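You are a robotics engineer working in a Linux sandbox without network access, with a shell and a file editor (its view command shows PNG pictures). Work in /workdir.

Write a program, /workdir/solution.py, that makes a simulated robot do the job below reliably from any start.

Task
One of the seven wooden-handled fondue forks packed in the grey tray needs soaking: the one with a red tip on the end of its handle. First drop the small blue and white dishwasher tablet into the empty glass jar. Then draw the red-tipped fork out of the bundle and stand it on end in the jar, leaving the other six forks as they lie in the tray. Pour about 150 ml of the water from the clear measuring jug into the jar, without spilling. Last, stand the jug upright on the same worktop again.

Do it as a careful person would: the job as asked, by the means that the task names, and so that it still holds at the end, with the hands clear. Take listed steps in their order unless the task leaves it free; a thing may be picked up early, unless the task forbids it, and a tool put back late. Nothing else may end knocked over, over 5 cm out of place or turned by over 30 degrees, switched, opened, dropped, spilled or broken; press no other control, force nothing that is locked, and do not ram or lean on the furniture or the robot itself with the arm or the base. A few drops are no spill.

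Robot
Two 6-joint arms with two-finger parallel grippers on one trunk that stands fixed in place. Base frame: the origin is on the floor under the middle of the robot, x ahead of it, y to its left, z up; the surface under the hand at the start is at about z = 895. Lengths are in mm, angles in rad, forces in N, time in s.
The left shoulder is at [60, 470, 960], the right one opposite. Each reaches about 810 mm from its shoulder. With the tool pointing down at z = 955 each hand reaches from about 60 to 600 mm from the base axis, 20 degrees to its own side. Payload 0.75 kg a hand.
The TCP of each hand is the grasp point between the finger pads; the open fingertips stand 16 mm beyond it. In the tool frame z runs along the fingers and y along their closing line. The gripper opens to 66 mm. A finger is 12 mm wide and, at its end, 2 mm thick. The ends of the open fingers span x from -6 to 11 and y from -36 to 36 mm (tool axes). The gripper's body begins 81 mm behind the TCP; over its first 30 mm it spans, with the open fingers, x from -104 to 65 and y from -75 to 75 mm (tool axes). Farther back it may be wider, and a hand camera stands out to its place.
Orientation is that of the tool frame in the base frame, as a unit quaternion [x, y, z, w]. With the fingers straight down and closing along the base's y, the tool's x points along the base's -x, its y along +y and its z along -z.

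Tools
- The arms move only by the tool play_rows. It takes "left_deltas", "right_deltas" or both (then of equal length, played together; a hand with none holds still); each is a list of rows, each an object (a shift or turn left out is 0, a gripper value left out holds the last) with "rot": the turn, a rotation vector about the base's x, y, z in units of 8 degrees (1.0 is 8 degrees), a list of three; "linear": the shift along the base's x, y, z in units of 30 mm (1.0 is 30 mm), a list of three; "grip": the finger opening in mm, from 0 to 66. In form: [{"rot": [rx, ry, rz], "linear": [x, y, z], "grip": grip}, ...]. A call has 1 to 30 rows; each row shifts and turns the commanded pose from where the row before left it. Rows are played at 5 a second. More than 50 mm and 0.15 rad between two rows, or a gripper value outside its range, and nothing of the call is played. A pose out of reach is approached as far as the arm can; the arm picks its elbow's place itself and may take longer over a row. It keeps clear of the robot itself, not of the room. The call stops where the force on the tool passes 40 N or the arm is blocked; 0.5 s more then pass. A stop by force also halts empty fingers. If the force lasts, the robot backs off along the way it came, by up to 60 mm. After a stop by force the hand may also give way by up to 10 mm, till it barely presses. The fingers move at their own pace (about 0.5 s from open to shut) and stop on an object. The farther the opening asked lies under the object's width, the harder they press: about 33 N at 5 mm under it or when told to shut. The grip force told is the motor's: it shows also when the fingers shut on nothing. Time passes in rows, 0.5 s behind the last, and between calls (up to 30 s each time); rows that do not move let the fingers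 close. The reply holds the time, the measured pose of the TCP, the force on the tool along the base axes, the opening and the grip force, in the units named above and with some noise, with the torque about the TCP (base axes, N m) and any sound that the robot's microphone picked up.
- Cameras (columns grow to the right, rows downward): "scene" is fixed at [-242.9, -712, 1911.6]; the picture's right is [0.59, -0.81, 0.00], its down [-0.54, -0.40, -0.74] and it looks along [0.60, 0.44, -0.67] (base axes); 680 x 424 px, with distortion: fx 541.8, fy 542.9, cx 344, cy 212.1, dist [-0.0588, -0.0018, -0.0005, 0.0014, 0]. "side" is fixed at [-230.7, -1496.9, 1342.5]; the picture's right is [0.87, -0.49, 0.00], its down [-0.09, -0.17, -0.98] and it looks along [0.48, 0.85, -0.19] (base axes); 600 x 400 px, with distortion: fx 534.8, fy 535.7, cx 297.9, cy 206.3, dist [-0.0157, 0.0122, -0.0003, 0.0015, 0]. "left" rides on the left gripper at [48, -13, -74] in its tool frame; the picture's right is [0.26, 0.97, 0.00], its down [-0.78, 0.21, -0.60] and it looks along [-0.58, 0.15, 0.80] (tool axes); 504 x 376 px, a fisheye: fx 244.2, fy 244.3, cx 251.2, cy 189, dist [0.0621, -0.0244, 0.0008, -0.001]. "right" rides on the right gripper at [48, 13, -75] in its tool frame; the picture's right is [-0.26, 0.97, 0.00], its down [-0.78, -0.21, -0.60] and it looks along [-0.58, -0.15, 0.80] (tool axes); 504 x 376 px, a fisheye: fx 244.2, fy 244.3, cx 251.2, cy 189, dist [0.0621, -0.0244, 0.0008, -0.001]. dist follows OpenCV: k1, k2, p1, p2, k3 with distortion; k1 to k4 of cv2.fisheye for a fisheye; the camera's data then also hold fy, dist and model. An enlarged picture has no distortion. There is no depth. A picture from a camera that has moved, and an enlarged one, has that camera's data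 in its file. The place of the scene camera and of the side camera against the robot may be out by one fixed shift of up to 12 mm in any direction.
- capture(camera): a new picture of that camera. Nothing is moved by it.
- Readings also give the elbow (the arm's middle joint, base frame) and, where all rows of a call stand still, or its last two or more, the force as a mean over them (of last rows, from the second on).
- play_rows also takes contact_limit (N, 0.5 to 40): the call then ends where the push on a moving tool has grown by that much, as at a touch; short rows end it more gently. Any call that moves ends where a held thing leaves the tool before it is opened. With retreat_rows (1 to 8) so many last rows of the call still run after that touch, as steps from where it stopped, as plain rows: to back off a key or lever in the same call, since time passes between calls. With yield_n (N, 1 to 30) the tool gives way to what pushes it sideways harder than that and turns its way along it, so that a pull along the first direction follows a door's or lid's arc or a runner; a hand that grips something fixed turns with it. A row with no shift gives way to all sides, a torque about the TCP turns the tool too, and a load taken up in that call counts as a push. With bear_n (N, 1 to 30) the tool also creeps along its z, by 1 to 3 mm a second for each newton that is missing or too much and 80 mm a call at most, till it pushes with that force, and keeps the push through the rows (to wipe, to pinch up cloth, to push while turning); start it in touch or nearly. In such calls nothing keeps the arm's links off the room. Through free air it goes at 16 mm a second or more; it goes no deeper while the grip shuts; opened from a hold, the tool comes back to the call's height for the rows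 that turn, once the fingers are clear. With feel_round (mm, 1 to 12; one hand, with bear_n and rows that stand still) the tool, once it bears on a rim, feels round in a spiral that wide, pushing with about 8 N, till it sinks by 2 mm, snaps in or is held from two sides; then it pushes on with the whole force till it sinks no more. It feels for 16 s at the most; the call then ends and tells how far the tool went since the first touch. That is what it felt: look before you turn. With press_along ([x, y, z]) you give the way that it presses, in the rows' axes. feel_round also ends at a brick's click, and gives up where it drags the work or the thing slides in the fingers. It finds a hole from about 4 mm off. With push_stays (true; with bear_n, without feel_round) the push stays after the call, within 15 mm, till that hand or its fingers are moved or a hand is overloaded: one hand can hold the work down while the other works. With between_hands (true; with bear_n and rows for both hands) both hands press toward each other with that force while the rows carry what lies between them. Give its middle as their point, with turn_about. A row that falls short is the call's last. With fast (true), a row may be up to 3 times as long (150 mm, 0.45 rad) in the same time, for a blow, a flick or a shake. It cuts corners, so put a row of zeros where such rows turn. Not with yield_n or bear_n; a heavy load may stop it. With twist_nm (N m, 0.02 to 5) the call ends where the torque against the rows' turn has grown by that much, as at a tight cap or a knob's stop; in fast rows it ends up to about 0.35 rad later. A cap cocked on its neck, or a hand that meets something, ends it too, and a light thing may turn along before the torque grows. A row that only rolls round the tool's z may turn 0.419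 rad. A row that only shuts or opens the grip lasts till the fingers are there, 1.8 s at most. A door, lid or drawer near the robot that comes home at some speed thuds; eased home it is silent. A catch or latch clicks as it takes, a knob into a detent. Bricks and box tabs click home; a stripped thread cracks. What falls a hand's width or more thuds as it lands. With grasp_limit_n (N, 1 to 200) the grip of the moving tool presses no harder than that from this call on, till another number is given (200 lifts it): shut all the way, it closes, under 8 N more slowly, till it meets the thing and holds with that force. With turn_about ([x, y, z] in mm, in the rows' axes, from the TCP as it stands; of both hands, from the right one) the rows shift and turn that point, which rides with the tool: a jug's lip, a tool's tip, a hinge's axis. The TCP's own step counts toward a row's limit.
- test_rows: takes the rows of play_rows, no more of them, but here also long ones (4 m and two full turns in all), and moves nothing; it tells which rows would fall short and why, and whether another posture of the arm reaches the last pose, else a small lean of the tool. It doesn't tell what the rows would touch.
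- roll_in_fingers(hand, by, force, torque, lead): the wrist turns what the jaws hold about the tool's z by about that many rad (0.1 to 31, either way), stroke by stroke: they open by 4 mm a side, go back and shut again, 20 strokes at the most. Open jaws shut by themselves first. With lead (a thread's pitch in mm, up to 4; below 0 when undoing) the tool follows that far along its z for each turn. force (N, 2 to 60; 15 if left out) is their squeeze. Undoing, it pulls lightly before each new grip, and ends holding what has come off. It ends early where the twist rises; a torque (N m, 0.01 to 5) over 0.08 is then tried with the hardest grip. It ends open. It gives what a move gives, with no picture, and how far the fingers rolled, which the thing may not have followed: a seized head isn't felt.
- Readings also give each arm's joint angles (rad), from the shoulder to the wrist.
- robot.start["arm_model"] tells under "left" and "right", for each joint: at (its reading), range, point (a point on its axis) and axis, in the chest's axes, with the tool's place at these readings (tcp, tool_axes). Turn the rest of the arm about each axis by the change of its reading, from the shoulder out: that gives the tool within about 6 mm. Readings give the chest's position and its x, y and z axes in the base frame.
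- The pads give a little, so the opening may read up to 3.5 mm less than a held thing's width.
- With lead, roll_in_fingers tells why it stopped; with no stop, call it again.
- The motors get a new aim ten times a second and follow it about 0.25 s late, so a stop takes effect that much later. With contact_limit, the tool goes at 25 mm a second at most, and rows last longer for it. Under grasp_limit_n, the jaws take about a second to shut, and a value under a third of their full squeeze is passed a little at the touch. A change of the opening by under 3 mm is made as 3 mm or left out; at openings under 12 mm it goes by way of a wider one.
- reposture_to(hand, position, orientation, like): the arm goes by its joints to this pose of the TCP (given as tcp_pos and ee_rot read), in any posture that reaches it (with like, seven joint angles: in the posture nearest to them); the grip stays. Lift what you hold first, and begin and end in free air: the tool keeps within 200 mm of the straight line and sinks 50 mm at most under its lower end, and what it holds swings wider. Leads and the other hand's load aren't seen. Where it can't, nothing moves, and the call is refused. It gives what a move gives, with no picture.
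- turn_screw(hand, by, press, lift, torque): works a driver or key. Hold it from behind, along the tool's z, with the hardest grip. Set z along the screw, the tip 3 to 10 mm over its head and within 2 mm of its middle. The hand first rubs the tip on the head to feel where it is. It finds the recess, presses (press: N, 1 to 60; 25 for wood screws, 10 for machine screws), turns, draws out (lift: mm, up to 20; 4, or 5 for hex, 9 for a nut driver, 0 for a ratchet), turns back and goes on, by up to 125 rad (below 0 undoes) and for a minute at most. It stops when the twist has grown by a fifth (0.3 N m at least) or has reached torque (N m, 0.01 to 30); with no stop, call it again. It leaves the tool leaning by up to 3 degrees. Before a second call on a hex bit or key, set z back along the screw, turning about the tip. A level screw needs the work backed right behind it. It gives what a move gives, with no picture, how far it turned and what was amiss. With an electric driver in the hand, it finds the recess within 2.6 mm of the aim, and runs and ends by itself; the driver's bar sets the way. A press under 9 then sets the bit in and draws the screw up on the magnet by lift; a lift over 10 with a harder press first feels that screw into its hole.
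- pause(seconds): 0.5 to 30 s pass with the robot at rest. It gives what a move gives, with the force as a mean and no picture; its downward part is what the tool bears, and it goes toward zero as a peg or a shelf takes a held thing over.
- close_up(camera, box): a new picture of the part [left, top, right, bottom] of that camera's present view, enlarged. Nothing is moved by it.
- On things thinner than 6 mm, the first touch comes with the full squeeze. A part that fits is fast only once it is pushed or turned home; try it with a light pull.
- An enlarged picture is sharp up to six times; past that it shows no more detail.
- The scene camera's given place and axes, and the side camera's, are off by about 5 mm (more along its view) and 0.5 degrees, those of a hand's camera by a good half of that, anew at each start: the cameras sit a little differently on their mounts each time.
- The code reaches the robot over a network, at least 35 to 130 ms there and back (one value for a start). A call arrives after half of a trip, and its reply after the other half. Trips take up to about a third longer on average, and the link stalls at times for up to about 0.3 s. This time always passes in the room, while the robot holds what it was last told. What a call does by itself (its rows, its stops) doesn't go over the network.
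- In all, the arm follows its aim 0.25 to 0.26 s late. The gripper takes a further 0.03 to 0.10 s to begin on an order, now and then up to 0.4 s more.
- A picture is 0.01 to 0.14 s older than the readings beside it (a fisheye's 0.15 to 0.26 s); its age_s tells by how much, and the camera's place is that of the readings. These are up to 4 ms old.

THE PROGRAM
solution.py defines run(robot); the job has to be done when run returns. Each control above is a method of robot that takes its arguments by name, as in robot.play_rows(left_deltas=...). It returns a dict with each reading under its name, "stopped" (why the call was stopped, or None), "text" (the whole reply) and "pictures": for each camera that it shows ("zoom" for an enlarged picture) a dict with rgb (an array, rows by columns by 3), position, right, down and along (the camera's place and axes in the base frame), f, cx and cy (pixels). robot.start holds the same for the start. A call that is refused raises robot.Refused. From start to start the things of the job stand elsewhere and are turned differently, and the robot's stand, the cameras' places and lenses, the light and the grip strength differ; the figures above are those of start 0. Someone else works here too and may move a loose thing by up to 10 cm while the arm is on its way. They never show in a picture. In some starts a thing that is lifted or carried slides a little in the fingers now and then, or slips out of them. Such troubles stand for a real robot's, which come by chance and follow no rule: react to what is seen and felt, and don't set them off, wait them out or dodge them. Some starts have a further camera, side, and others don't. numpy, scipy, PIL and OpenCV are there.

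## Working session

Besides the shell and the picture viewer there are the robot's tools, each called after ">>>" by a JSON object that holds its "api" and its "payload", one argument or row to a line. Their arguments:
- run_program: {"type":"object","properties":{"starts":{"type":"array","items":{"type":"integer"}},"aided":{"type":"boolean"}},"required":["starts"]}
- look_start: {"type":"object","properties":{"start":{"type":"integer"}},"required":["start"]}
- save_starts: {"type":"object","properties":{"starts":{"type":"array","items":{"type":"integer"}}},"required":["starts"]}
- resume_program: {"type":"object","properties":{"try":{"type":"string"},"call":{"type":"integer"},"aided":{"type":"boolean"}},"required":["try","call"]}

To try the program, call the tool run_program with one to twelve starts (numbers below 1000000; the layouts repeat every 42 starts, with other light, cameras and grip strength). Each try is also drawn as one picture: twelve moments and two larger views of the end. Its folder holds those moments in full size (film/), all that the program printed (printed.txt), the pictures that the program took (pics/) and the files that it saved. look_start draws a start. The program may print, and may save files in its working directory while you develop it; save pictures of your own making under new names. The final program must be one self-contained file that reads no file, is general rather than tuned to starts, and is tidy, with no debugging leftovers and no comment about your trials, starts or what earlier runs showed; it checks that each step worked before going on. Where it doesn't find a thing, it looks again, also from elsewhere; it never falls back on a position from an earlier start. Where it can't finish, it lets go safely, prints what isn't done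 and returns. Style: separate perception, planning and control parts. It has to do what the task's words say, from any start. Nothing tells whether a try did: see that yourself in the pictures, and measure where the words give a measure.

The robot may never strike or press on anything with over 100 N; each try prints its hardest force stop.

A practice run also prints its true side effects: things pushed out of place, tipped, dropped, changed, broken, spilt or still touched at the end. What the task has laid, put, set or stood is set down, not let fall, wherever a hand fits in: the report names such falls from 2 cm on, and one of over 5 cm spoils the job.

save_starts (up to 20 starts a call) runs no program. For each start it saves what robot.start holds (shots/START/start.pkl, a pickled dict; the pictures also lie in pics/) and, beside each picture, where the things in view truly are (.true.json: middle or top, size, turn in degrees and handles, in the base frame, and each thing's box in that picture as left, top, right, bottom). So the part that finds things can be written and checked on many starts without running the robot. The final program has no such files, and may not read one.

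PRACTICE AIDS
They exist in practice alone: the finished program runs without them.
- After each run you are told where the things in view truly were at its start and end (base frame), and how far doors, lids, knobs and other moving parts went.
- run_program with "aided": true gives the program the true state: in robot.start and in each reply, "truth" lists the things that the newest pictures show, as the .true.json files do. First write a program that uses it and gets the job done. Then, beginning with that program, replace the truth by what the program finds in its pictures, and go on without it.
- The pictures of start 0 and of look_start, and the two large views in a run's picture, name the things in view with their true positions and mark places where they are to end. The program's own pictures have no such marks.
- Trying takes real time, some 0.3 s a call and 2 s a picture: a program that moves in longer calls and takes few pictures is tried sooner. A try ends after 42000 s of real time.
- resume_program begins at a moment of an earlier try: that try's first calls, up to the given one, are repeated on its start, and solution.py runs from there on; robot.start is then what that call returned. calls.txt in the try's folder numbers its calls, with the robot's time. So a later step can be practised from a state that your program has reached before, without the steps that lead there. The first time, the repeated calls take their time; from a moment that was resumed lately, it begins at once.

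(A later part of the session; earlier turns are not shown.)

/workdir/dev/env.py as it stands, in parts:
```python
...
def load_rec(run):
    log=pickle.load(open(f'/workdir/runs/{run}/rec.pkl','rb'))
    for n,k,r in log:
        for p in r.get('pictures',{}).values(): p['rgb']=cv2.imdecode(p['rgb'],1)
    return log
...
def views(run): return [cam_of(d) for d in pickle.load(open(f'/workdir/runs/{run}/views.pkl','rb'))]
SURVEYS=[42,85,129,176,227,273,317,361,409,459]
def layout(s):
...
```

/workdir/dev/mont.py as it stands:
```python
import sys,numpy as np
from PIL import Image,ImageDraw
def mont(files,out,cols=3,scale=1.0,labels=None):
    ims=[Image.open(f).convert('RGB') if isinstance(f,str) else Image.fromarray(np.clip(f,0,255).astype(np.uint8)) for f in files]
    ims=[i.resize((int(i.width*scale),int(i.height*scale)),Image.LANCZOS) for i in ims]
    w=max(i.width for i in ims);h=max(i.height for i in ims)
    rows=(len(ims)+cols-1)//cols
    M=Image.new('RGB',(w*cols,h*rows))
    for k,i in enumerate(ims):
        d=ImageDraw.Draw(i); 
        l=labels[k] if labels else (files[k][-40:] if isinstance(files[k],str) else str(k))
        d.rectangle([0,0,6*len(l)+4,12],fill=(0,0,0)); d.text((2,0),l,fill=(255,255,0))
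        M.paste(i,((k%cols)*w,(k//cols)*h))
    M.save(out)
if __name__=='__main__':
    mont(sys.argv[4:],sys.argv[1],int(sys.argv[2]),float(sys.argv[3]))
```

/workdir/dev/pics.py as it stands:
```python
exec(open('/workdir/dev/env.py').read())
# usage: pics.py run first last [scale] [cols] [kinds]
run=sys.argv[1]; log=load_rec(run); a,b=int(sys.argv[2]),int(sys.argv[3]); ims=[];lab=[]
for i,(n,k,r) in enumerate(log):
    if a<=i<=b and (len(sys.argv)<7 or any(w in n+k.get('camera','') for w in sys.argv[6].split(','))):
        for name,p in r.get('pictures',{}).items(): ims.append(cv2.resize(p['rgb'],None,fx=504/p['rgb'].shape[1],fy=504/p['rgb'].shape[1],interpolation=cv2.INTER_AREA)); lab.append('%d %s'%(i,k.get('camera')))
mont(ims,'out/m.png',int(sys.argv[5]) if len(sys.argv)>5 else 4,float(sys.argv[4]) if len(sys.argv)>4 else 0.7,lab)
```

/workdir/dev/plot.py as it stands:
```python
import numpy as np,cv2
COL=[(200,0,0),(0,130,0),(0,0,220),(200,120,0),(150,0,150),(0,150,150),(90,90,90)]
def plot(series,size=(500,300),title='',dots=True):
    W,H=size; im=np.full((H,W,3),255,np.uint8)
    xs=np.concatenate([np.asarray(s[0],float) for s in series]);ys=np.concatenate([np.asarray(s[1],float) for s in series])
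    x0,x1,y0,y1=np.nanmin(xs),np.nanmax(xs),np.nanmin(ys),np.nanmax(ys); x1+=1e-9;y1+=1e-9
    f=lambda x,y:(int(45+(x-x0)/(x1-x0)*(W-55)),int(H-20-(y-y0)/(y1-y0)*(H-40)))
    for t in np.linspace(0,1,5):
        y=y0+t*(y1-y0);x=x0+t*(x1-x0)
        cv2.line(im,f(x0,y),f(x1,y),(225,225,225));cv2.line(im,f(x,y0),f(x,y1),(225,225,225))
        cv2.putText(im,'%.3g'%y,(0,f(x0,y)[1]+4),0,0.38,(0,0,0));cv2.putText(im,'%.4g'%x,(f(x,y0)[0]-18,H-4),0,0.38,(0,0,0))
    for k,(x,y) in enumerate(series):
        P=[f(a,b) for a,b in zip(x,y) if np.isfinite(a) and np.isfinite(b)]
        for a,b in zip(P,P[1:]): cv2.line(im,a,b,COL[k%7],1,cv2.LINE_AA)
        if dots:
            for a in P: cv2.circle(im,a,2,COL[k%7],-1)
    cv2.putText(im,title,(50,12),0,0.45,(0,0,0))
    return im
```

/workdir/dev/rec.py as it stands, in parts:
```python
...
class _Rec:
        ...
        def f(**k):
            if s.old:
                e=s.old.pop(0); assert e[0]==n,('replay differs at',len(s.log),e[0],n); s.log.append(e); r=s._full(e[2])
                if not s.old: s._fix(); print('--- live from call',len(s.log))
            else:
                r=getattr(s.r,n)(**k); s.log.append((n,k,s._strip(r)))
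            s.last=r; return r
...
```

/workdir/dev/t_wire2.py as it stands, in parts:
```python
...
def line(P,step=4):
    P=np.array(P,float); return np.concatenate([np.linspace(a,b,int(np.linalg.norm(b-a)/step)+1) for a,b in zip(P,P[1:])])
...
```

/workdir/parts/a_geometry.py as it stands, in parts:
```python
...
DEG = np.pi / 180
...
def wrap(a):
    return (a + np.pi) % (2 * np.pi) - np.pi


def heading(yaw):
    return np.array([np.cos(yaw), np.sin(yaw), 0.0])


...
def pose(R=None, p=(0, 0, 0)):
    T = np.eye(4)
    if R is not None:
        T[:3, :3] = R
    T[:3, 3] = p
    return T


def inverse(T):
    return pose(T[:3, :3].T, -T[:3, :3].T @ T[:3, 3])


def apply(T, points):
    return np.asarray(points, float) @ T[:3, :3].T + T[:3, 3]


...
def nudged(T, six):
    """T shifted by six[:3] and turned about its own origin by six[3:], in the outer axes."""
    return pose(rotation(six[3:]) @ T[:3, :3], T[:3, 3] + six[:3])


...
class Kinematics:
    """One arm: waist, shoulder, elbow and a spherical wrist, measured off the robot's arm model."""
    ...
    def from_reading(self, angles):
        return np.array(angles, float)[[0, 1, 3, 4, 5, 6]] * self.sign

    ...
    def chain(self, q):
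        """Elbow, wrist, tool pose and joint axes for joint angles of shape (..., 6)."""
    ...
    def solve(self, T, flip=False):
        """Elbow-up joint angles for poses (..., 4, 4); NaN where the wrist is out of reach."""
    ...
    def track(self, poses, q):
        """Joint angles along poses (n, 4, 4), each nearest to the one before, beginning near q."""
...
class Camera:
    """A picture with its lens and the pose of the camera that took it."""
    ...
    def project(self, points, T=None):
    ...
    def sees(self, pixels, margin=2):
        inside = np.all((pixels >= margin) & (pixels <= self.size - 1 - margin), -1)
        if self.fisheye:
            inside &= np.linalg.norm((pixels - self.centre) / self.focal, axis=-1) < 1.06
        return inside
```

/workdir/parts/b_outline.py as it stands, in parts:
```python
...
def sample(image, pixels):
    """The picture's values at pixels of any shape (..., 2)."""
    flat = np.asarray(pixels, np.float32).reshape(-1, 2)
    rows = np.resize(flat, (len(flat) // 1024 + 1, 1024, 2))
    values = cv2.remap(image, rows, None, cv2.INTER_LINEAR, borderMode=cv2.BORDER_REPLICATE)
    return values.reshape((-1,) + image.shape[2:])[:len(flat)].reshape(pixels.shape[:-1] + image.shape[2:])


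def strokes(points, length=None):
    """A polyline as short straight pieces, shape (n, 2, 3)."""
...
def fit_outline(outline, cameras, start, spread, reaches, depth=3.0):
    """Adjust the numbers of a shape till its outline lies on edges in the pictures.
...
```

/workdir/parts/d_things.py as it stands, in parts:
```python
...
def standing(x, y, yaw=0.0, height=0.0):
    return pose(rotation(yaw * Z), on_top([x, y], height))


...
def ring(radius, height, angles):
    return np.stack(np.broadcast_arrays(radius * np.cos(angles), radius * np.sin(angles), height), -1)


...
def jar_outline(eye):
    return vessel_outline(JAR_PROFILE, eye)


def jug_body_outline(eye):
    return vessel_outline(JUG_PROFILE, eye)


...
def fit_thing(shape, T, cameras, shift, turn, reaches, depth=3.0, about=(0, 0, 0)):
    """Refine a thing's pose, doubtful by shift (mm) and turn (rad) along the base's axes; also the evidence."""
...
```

View /workdir/out/m.png

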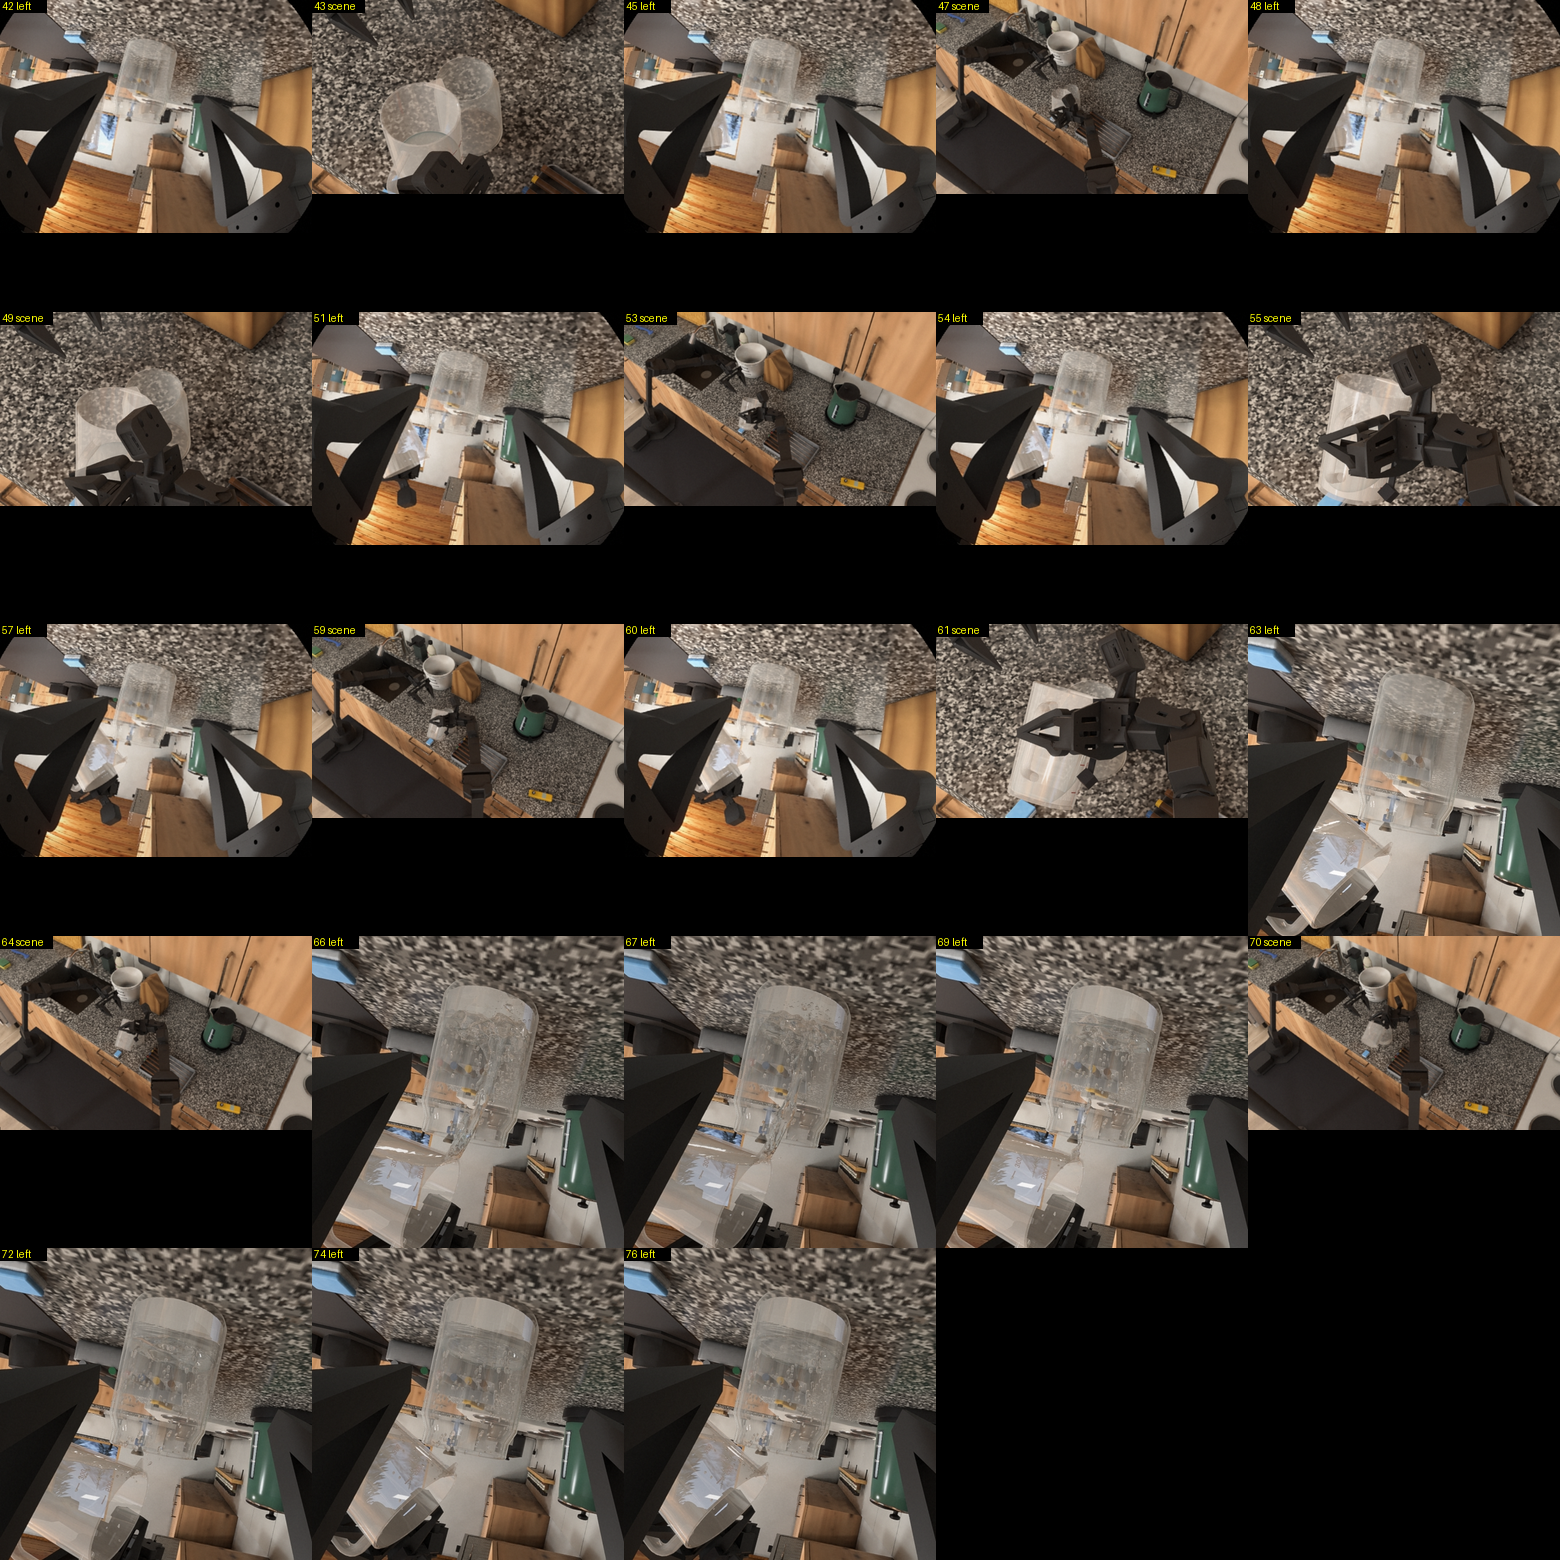

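```bash
cd /workdir; cat dev/t_fric.py; cat > dev/t_lag.py <<'E'
exec(open('/workdir/dev/env.py').read())
def data(run):
    log=pickle.load(open(f'/workdir/runs/{run}/rec.pkl','rb')); st=log[0][2]; out=[]
    for h in('left','right'):
        K=Kinematics(st['arm_model'][h],np.array(st['chest position'],float))
        rd=lambda r:pose(Rotation.from_quat(r[h+'_ee_rot']).as_matrix(),r[h+'_tcp_pos'])
        C=rd(st); qp=K.solve(C); qc_prev=qp.copy()
        for n,k,r in log[1:]:
            if h+'_deltas' not in k: continue
            Cs=[]
            for row in k[h+'_deltas']:
                C=nudged(C,np.r_[30*np.array(row.get('linear',[0,0,0])),8*DEG*np.array(row.get('rot',[0,0,0]))]); Cs.append(C)
            if r['stopped']: break
            q=K.track(rd(r)[None],K.from_reading(r[h+'_joint angles']))[0]
            qs=np.vstack([qc_prev,K.track(np.array(Cs),qc_prev)]); qc=qs[-1]
            way=np.zeros(6)
            for j in range(6):
                d=np.diff(qs[:,j]); d=d[np.abs(d)>1e-5]
                if len(d):
                    s=np.sign(d[-1]); run_=0
                    for x in d[::-1]:
                        if np.sign(x)!=s: break
                        run_+=abs(x)
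                    if run_>5*DEG or (len(set(np.sign(d)))==1 and abs(q[j]-qp[j])>0.15*DEG): way[j]=s
            e,w,T,ax=K.chain(q); out_=heading(q[0])
            out.append(np.r_[wrap(qc-q)/DEG,way,(e-K.shoulder)@out_,(w-e)@out_,T[:3,2]@out_,r[h+'_grip_force']>3,T[2,2]])
            qp=q; qc_prev=qc
    return np.array(out)
runs=[r for r in sorted(os.listdir('runs')) if r>='018' and os.path.exists(f'runs/{r}/rec.pkl')]
D={r:data(r) for r in runs}
A=np.concatenate(list(D.values())); A=A[A[:,15]==0]
for j in range(6):
  for s in(1,-1):
    B=A[A[:,6+j]==s]
    F=np.c_[np.ones(len(B)),B[:,12]/100,B[:,13]/100,B[:,14]]
    c=np.linalg.lstsq(F,B[:,j],rcond=None)[0]
    print('J',j+1,s,len(B),'coef',c.round(2),'rms %.2f raw %.2f mean %.2f'%((F@c-B[:,j]).std(),B[:,j].std(),B[:,j].mean()))
E
python3 dev/t_lag.py
```

```text
exec(open('/workdir/dev/env.py').read())
def levers(K,q):
    e,w,T,ax=K.chain(q); tip=w+0.45*(T[:3,3]-w)
    pts=[((K.shoulder+e)/2,0.8),((e+w)/2,0.9),(tip,0.9)]
    piv=[K.shoulder]*2+[e]+[w]*3; first=[0,0,1,2,2,2]
    return np.array([sum(np.cross(p-piv[j],-9.81*m*Z)@ax[j] for p,m in pts[first[j]:])/1000 for j in range(6)])
def data(run):
    log=load_rec(run); out=[]
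    for h in('left','right'):
        class R: start=log[0][2]
        a=Arm(R,h); C=a.read.copy(); K=a.nominal; qc=a.q_read.copy(); 
        for i,(n,k,r) in enumerate(log[1:],1):
            if h+'_deltas' not in k: continue
            qs=[qc]
            for row in k[h+'_deltas']:
                C=nudged(C,np.r_[30*np.array(row.get('linear',[0,0,0])),8*DEG*np.array(row.get('rot',[0,0,0]))]); qs.append(K.track(C[None],qs[-1])[0])
            qs=np.array(qs); qc=qs[-1]; q0=a.q_read.copy(); a.note(r)
            if r['stopped']: C=a.read.copy(); qc=a.q_read.copy(); continue
            way=np.zeros(6)
            for j in range(6):
                d=qs[-1,j]-qs[::-1,j]; m=np.flatnonzero(np.abs(d)>3.5*DEG)
                if len(m) and np.all(d[:m[0]]*d[m[0]]>=-1e-4): way[j]=np.sign(d[m[0]])
            out.append((h,i,(qc-a.q_read)/DEG,way,levers(K,a.q_read),len(qs)))
    return out
if __name__=='__main__':
  ims=[]
  for run in sys.argv[1:]:
    D=data(run)
    for j in range(6):
        ser=[]
        for h in('left','right'):
            for w in(1,-1):
                P=np.array([(d[4][j] if j in(1,2,3,4) else d[1],d[2][j]) for d in D if d[0]==h and d[3][j]==w]+[(np.nan,np.nan)]); P=P[np.argsort(P[:,0])]; ser.append((P[:,0],P[:,1]))
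        ims.append(plot(ser,(250,220),'%s J%d'%(run[-8:],j+1)))
  mont(ims,'out/m.png',6,1,['']*len(ims))
J 1 1 91 coef [-4.49 -0.03  1.56  0.3 ] rms 0.31 raw 0.34 mean 0.02
J 1 -1 87 coef [ 5.12 -0.09 -1.72 -0.19] rms 0.33 raw 0.36 mean 0.15
J 2 1 113 coef [-1.93 -0.1   0.83 -0.21] rms 0.26 raw 0.28 mean 0.31
J 2 -1 56 coef [ 0.68 -0.33 -0.61 -0.41] rms 0.27 raw 0.34 mean -0.99
J 3 1 99 coef [10.23  0.22 -3.49  0.16] rms 0.37 raw 0.42 mean 0.27
J 3 -1 81 coef [ 4.74 -0.11 -1.79 -1.64] rms 0.38 raw 0.46 mean -0.76
J 4 1 93 coef [-9.22 -0.06  3.33 -1.28] rms 0.41 raw 0.46 mean -0.05
J 4 -1 88 coef [13.14  0.03 -4.69  0.39] rms 0.44 raw 0.48 mean -0.12
J 5 1 86 coef [-0.73 -0.02  0.26  1.37] rms 0.31 raw 0.34 mean 0.29
J 5 -1 98 coef [-6.83 -0.29  2.31 -0.48] rms 0.27 raw 0.34 mean -0.31
J 6 1 91 coef [ 1.33  0.   -0.43  0.33] rms 0.43 raw 0.43 mean 0.18
J 6 -1 91 coef [-0.86 -0.01  0.25  0.63] rms 0.46 raw 0.47 mean 0.01
```

```bash
cd /workdir
cat > dev/t_lv0.py <<'E'
exec(open('/workdir/dev/env.py').read())
def unroll(cam,T,radius,top,half=60,n=121):
    eye=apply(inverse(T),cam.position); b=np.arctan2(eye[1],eye[0])
    zs=np.arange(top,-10,-0.5); a=b+np.linspace(-half,half,n)*DEG
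    P=ring(np.asarray(radius(zs))[:,None],zs[:,None],a[None])
    return sample(cam.rgb,cam.project(apply(T,P))),np.arctan2(eye[2]-40,np.hypot(*eye[:2]))/DEG,np.linalg.norm(eye)
if __name__=='__main__':
  ims=[];lab=[]
  for s in SURVEYS:
    V=views('018_start%d'%s); L=layout(s); T=standing(*L['jug'])
    T,e=fit_thing(jug_body_outline,T,V,(3,3,0),0,(6,3))
    c=[v for v in V if v.sees(v.project(apply(T,[[0,0,0],[0,0,140]])),25).all()]
    c.sort(key=lambda v:-v.focal[0]/np.linalg.norm(v.position-T[:3,3]))
    for v in c[:3]:
        px=v.project(apply(T,[0,0,70])); r=v.focal[0]*95/np.linalg.norm(v.position-apply(T,[0,0,70]))
        M=np.array([[r/110,0,px[0]-r],[0,r/110,px[1]-r]])
        ims.append(np.clip(cv2.warpAffine(v.rgb,M,(220,220),flags=cv2.WARP_INVERSE_MAP|cv2.INTER_CUBIC),0,255).astype(np.uint8)); lab.append('%d %s'%(s,'H' if v.fisheye else 'S'))
  mont(ims,'out/m.png',6,1,lab)
E
python3 dev/t_lv0.py
```

```text
(no output)
```

View /workdir/out/m.png

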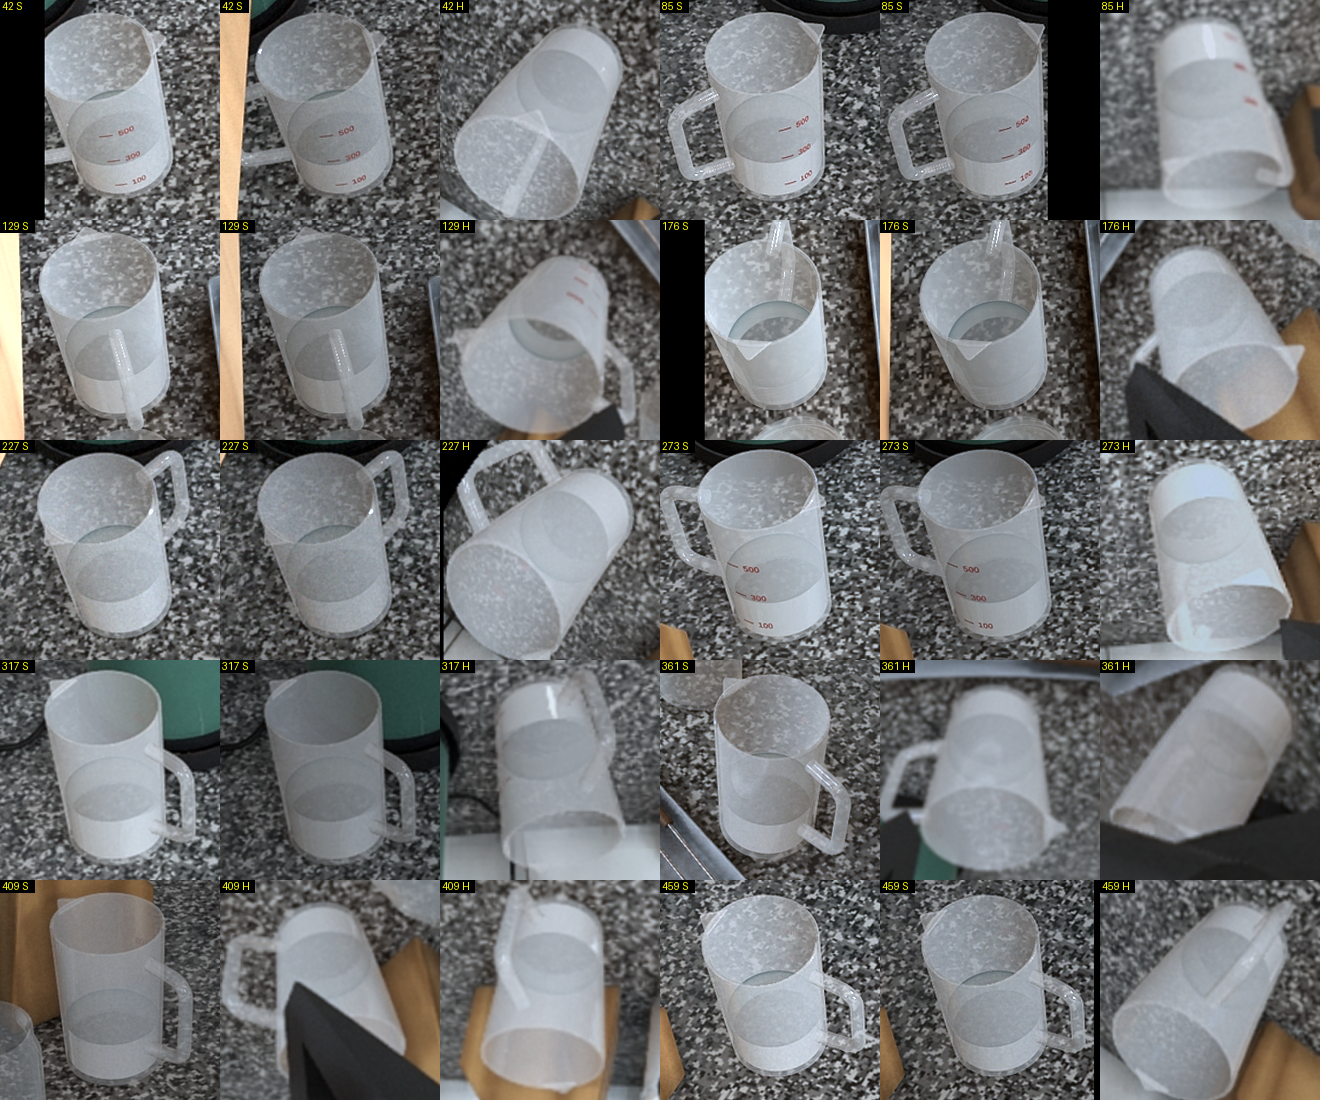

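```bash
cd /workdir; cat > dev/t_lv1.py <<'E'
exec(open('/workdir/dev/t_lv0.py').read().split("if __name__")[0])
ims=[];lab=[]
for s in SURVEYS:
    V=views('018_start%d'%s); L=layout(s); T=standing(*L['jug'])
    T,e=fit_thing(jug_body_outline,T,V,(3,3,0),0,(6,3))
    c=[v for v in V if v.sees(v.project(apply(T,[[0,0,0],[0,0,140]])),25).all()]
    out=[]
    for v in c:
        Tv,e=fit_thing(jug_body_outline,T,[v],(2,2,0),0,(3,2))
        U,el,d=unroll(v,Tv,lambda z:41+5*z/140,135,50)
        zs=np.arange(135,-10,-0.5); g=np.log(U.mean(-1)+10); step=ndimage.gaussian_filter1d(g,2,axis=0,order=1); p=np.median(step,1)
        m=(zs>15)&(zs<115); k=np.argmax(p*m); out.append('%s%d:%.1f(%.3f)'%('H' if v.fisheye else 'S',el,zs[k],p[k]))
        if not v.fisheye and s in(42,85,273):
            U,el,d=unroll(v,Tv,lambda z:43+5*z/140,135,50); red=(U[...,0]/U[...,1]-1).clip(0.05).mean(1)-0.05
            pk=[(zs[np.abs(zs-z0)<10]*red[np.abs(zs-z0)<10]).sum()/red[np.abs(zs-z0)<10].sum() for z0 in(22,56,88)]; out.append('marks'+str(np.round(pk,1)))
            ims.append(U.clip(0,255).astype(np.uint8)); lab.append(str(s))
    print(s,' '.join(out))
mont(ims,'out/m.png',6,1,lab)
E
python3 dev/t_lv1.py
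```

```text
42 S50:49.0(0.026) marks[22.  57.4 93.1] S50:49.0(0.025) marks[22.2 57.5 93.2] H37:45.0(0.018) H40:47.0(0.021) H39:44.5(0.018) H50:49.0(0.014) H32:49.0(0.014) H31:45.5(0.012)
85 S47:51.0(0.032) marks[23.1 58.6 94.2] S47:51.0(0.034) marks[22.6 58.2 93.7] H36:47.5(0.011) H39:49.0(0.015) H34:49.5(0.010) H22:59.0(0.003) H22:48.5(0.008) H28:34.5(0.002) H27:49.0(0.013)
129 S50:55.0(0.023) S50:55.5(0.021) H43:51.0(0.007) H48:53.0(0.009) H62:80.5(0.001) H39:55.5(0.012) H36:53.5(0.007)
176 S63:48.0(0.005) S63:48.0(0.005) H28:67.0(0.026) H28:35.0(0.013) H37:44.5(0.016) H37:43.0(0.015) H36:92.0(0.005) H38:44.0(0.015) H41:43.0(0.012) H51:45.0(0.009)
227 S52:54.5(0.021) S52:54.5(0.021) H39:50.5(0.013) H43:53.5(0.018) H36:49.0(0.015) H50:52.5(0.014) H30:56.5(0.002) H29:52.5(0.008)
273 S45:50.5(0.031) marks[22.2 58.  93.9] S45:50.5(0.029) marks[22.5 58.1 94.1] H39:48.5(0.017) H43:49.5(0.017) H36:50.0(0.015) H30:51.0(0.008) H28:48.0(0.010)
317 S42:51.0(0.025) S42:51.0(0.021) H36:48.5(0.011) H39:47.5(0.018) H32:47.0(0.013) H27:110.5(0.005) H26:49.5(0.007)
361 S51:48.0(0.026) H52:44.5(0.007) H28:48.5(0.012) H25:45.5(0.004)
409 S36:43.5(0.025) H31:40.5(0.002) H31:41.0(0.011) H41:41.5(0.009) H41:97.0(0.000) H34:85.5(0.003) H35:42.5(0.014) H42:42.5(0.012) H47:44.0(0.010)
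459 S53:46.0(0.024) S53:46.0(0.023) H36:42.0(0.014) H38:43.5(0.014) H35:42.5(0.015) H46:44.5(0.011) H24:43.5(0.011) H31:40.0(0.006) H29:43.0(0.010)
```

```bash
cd /workdir; cat > dev/t_lv2.py <<'E'
exec(open('/workdir/dev/t_lv0.py').read().split("if __name__")[0])
ims=[];lab=[]
for s,h0 in zip(SURVEYS,[49,51,55,48,54,50,51,48,43,46]):
    V=views('018_start%d'%s); L=layout(s); T=standing(*L['jug'])
    T,e=fit_thing(jug_body_outline,T,V,(3,3,0),0,(6,3))
    c=[v for v in V if not v.fisheye and v.sees(v.project(apply(T,[[0,0,0],[0,0,140]])),25).all()]
    v=c[-1]; Tv,e=fit_thing(jug_body_outline,T,[v],(2,2,0),0,(3,2))
    def outline(n,cam): return apply(Tv,strokes(ring(n[1],n[0],np.linspace(0,2*np.pi,37))))
    n,e=fit_outline(outline,[v],[h0-1,42],[3,2],(3,2,1.5),2.0)
    print(s,n,e,(Tv-T)[:2,3],(T[:2,3]-L['jug'][:2]))
    if s in(85,273,459):
        px=v.project(apply(T,[0,0,70])); r=v.focal[0]*95/np.linalg.norm(v.position-apply(T,[0,0,70])); k=250/r
        M=np.array([[1/k,0,px[0]-r],[0,1/k,px[1]-r]]); im=np.clip(cv2.warpAffine(v.rgb,M,(500,500),flags=cv2.WARP_INVERSE_MAP|cv2.INTER_CUBIC),0,255).astype(np.uint8)
        for P,col in((outline(n,v)[:,0],(0,255,0)),(apply(Tv,jug_body_outline(apply(inverse(Tv),v.position)))[:,0],(255,0,0))):
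            for p in (v.project(P)-px+r)*k: cv2.circle(im,tuple(np.round(p).astype(int)),1,col,-1)
        ims.append(im); lab.append(str(s))
mont(ims,'out/m.png',3,1,lab)
E
python3 dev/t_lv2.py
```

```text
42 [46.63 41.37] [1.14] [ 0.24 -0.69] [ 1.28 -1.03]
85 [48.91 41.36] [1.13] [-0.24  0.02] [0.89 0.61]
129 [52.85 41.61] [1.1] [-0.24 -0.67] [0.92 0.33]
176 [43.98 41.46] [1.03] [-0.22 -0.59] [4.23 1.99]
227 [52.14 41.66] [1.09] [-0.36 -0.46] [ 1.5  -2.99]
273 [48.45 41.58] [1.21] [-0.02 -0.62] [ 0.5  -3.57]
317 [49.41 41.89] [0.96] [-0.27 -0.01] [ 2.68 -1.39]
361 [45.74 41.23] [1.11] [-0.71  0.57] [-0.2  -4.01]
409 [42.08 41.29] [0.97] [ 0.23 -0.14] [ 1.97 -3.7 ]
459 [43.72 41.32] [1.1] [-0.05 -0.29] [ 2.33 -0.84]
```

View /workdir/out/m.png

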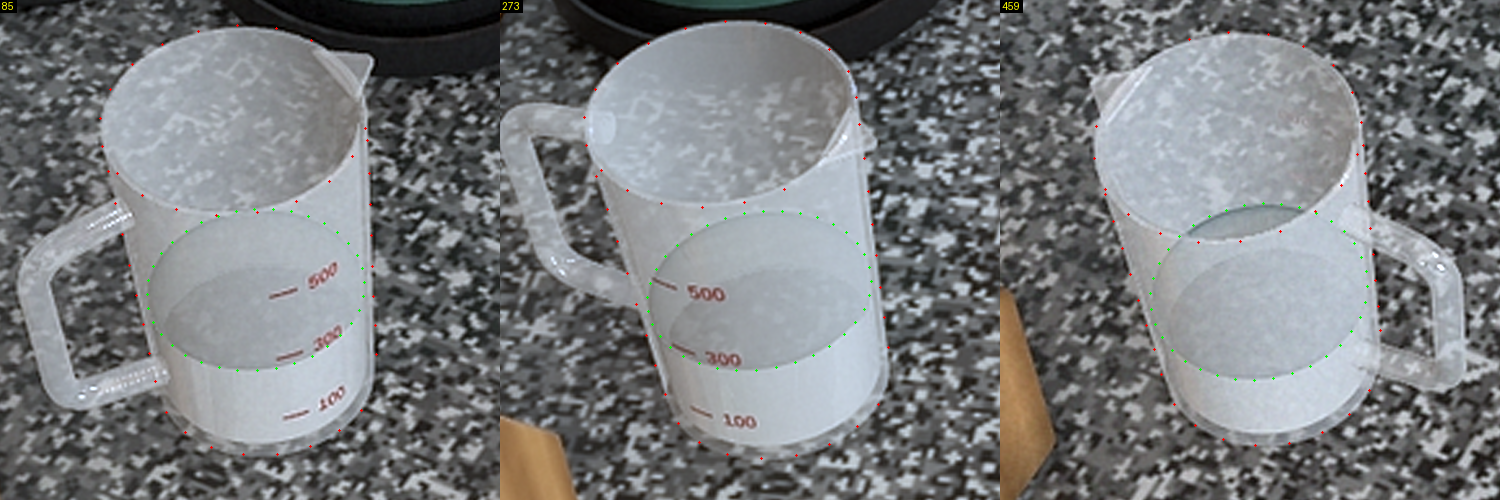

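```bash
cd /workdir; cat > dev/t_lv3.py <<'E'
exec(open('/workdir/dev/t_lv0.py').read().split("if __name__")[0])
z=np.arange(4.25,140,0.5); r=40+5*z/140
def keep(t):
    x=np.clip((45-(140-z)/np.tan(t))/r,-1,1); return (r*r*(np.arccos(x)-x*np.sqrt(1-x*x))).sum()*0.5/1000
print([(t,round(keep(t*DEG))) for t in range(60,90,2)])
print([(h,round(np.pi*(r[z<h]**2).sum()*0.5/1000)) for h in(40,45,50,55)])
ims=[];lab=[]
for run,idx in(('017_start5',[63,69,74,76]),):
    log=load_rec(run)
    sz=[Camera(r['pictures']['zoom']) for n,k,r in log[3:7]]
    for v in sz:
        T=standing(616.2,-187.7)
        if v.sees(v.project(apply(T,[[0,0,0],[0,0,140]])),25).all():
            Tv,e=fit_thing(jug_body_outline,T,[v],(8,8,0),0,(16,6,3,2))
            print('jug',e,fit_outline(lambda n,c:apply(Tv,strokes(ring(n[1],n[0],np.linspace(0,2*np.pi,37)))),[v],[47,41.5],[5,1],(8,3,2,1.5),2.0))
    for i in idx:
        v=Camera(log[i][2]['pictures']['zoom']); T=standing(440,-12)
        T,e=fit_thing(jar_outline,T,[v],(12,12,12),0.03,(25,12,6,3,2))
        U,el,d=unroll(v,T,lambda z:41+0*z,100,70,201); print(i,e,T[:3,3],el,d)
        U=np.clip((U-60)*2,0,255).astype(np.uint8); U=cv2.resize(U,None,fx=2,fy=2)
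        for h in range(0,100,10): cv2.line(U,(0,(100-h)*4),(12,(100-h)*4),(255,0,0),1)
        ims.append(U); lab.append(str(i))
    im=v.rgb.astype(np.uint8).copy()
    for p in v.project(apply(T,jar_outline(apply(inverse(T),v.position)))[:,0]): cv2.circle(im,tuple(np.round(p).astype(int)),1,(255,0,0),-1)
    ims=ims[:1]+ims[-1:]+[im[::-1,::-1].copy()]
mont(ims,'out/m.png',3,1,lab[:3])
E
python3 dev/t_lv3.py
```

```text
[(60, 323), (62, 292), (64, 261), (66, 230), (68, 201), (70, 172), (72, 145), (74, 119), (76, 95), (78, 73), (80, 52), (82, 34), (84, 19), (86, 7), (88, 0)]
[(40, 188), (45, 215), (50, 243), (55, 270)]
jug 1.3137465101433883 (array([45.2 , 40.99]), array([1.03]))
63 1.048022973550466 [437.6  -13.22 891.33] 17.21687164030301 275.74316320550435
69 0.905734225244184 [435.49   0.21 896.12] 12.51679422316969 261.8629189434579
74 1.1277844602512548 [437.95 -15.86 890.59] 18.373437517612825 278.47629407571867
76 1.1277301044635897 [437.81 -15.56 890.67] 18.29576321844658 278.22732950529263
```

View /workdir/out/m.png

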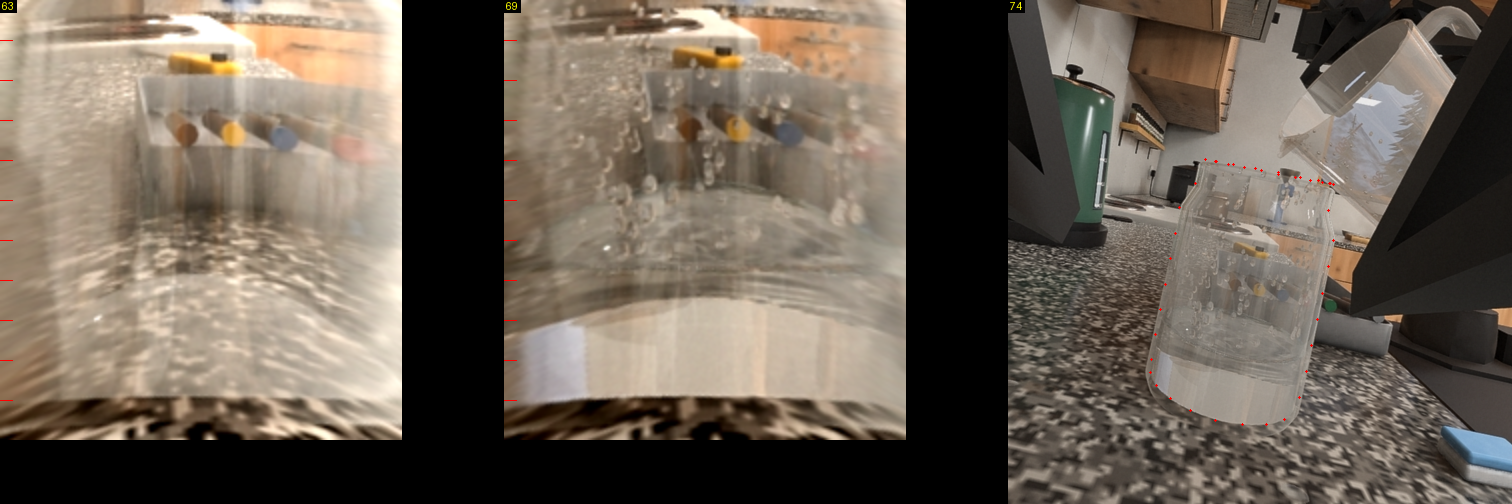

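```bash
cd /workdir; python3 dev/pics.py 020_start500 26 200 0.6 5 left,right; cat runs/020_start500/printed.txt
```

```text
found [[319.4, 5.7, 895.0], [318.3, -53.1, 932.1], [386.8, 146.3, 895.0], [481.5, -115.4, 895.0]] 152
[23]
   tablet left 26.0 [ 0.8 -2.8] 2.4
   at [ 0.1 -0.4 -0.4] [ 0.8 -4.6  6.3]
   opening 25.6
      refind [(1.31, [0.2, -0.0]), (1.3, [0.2, -0.0])]
   in jar [8.1 7.5] 176
[48]
   fork left 45 [-0.27 -1.89 -1.59  0.01  0.   -0.  ]
   at [ 5.2 -0.4 -4. ] [ 12.  -18.3  18.8]
   opening 8.8
      refind [(1.06, [-0.4, -0.2]), (1.06, [-0.4, -0.2])]
   down [ 0.7  0.1 -0.7] prongs [ 9.  29.9  8.8]
[90]
```

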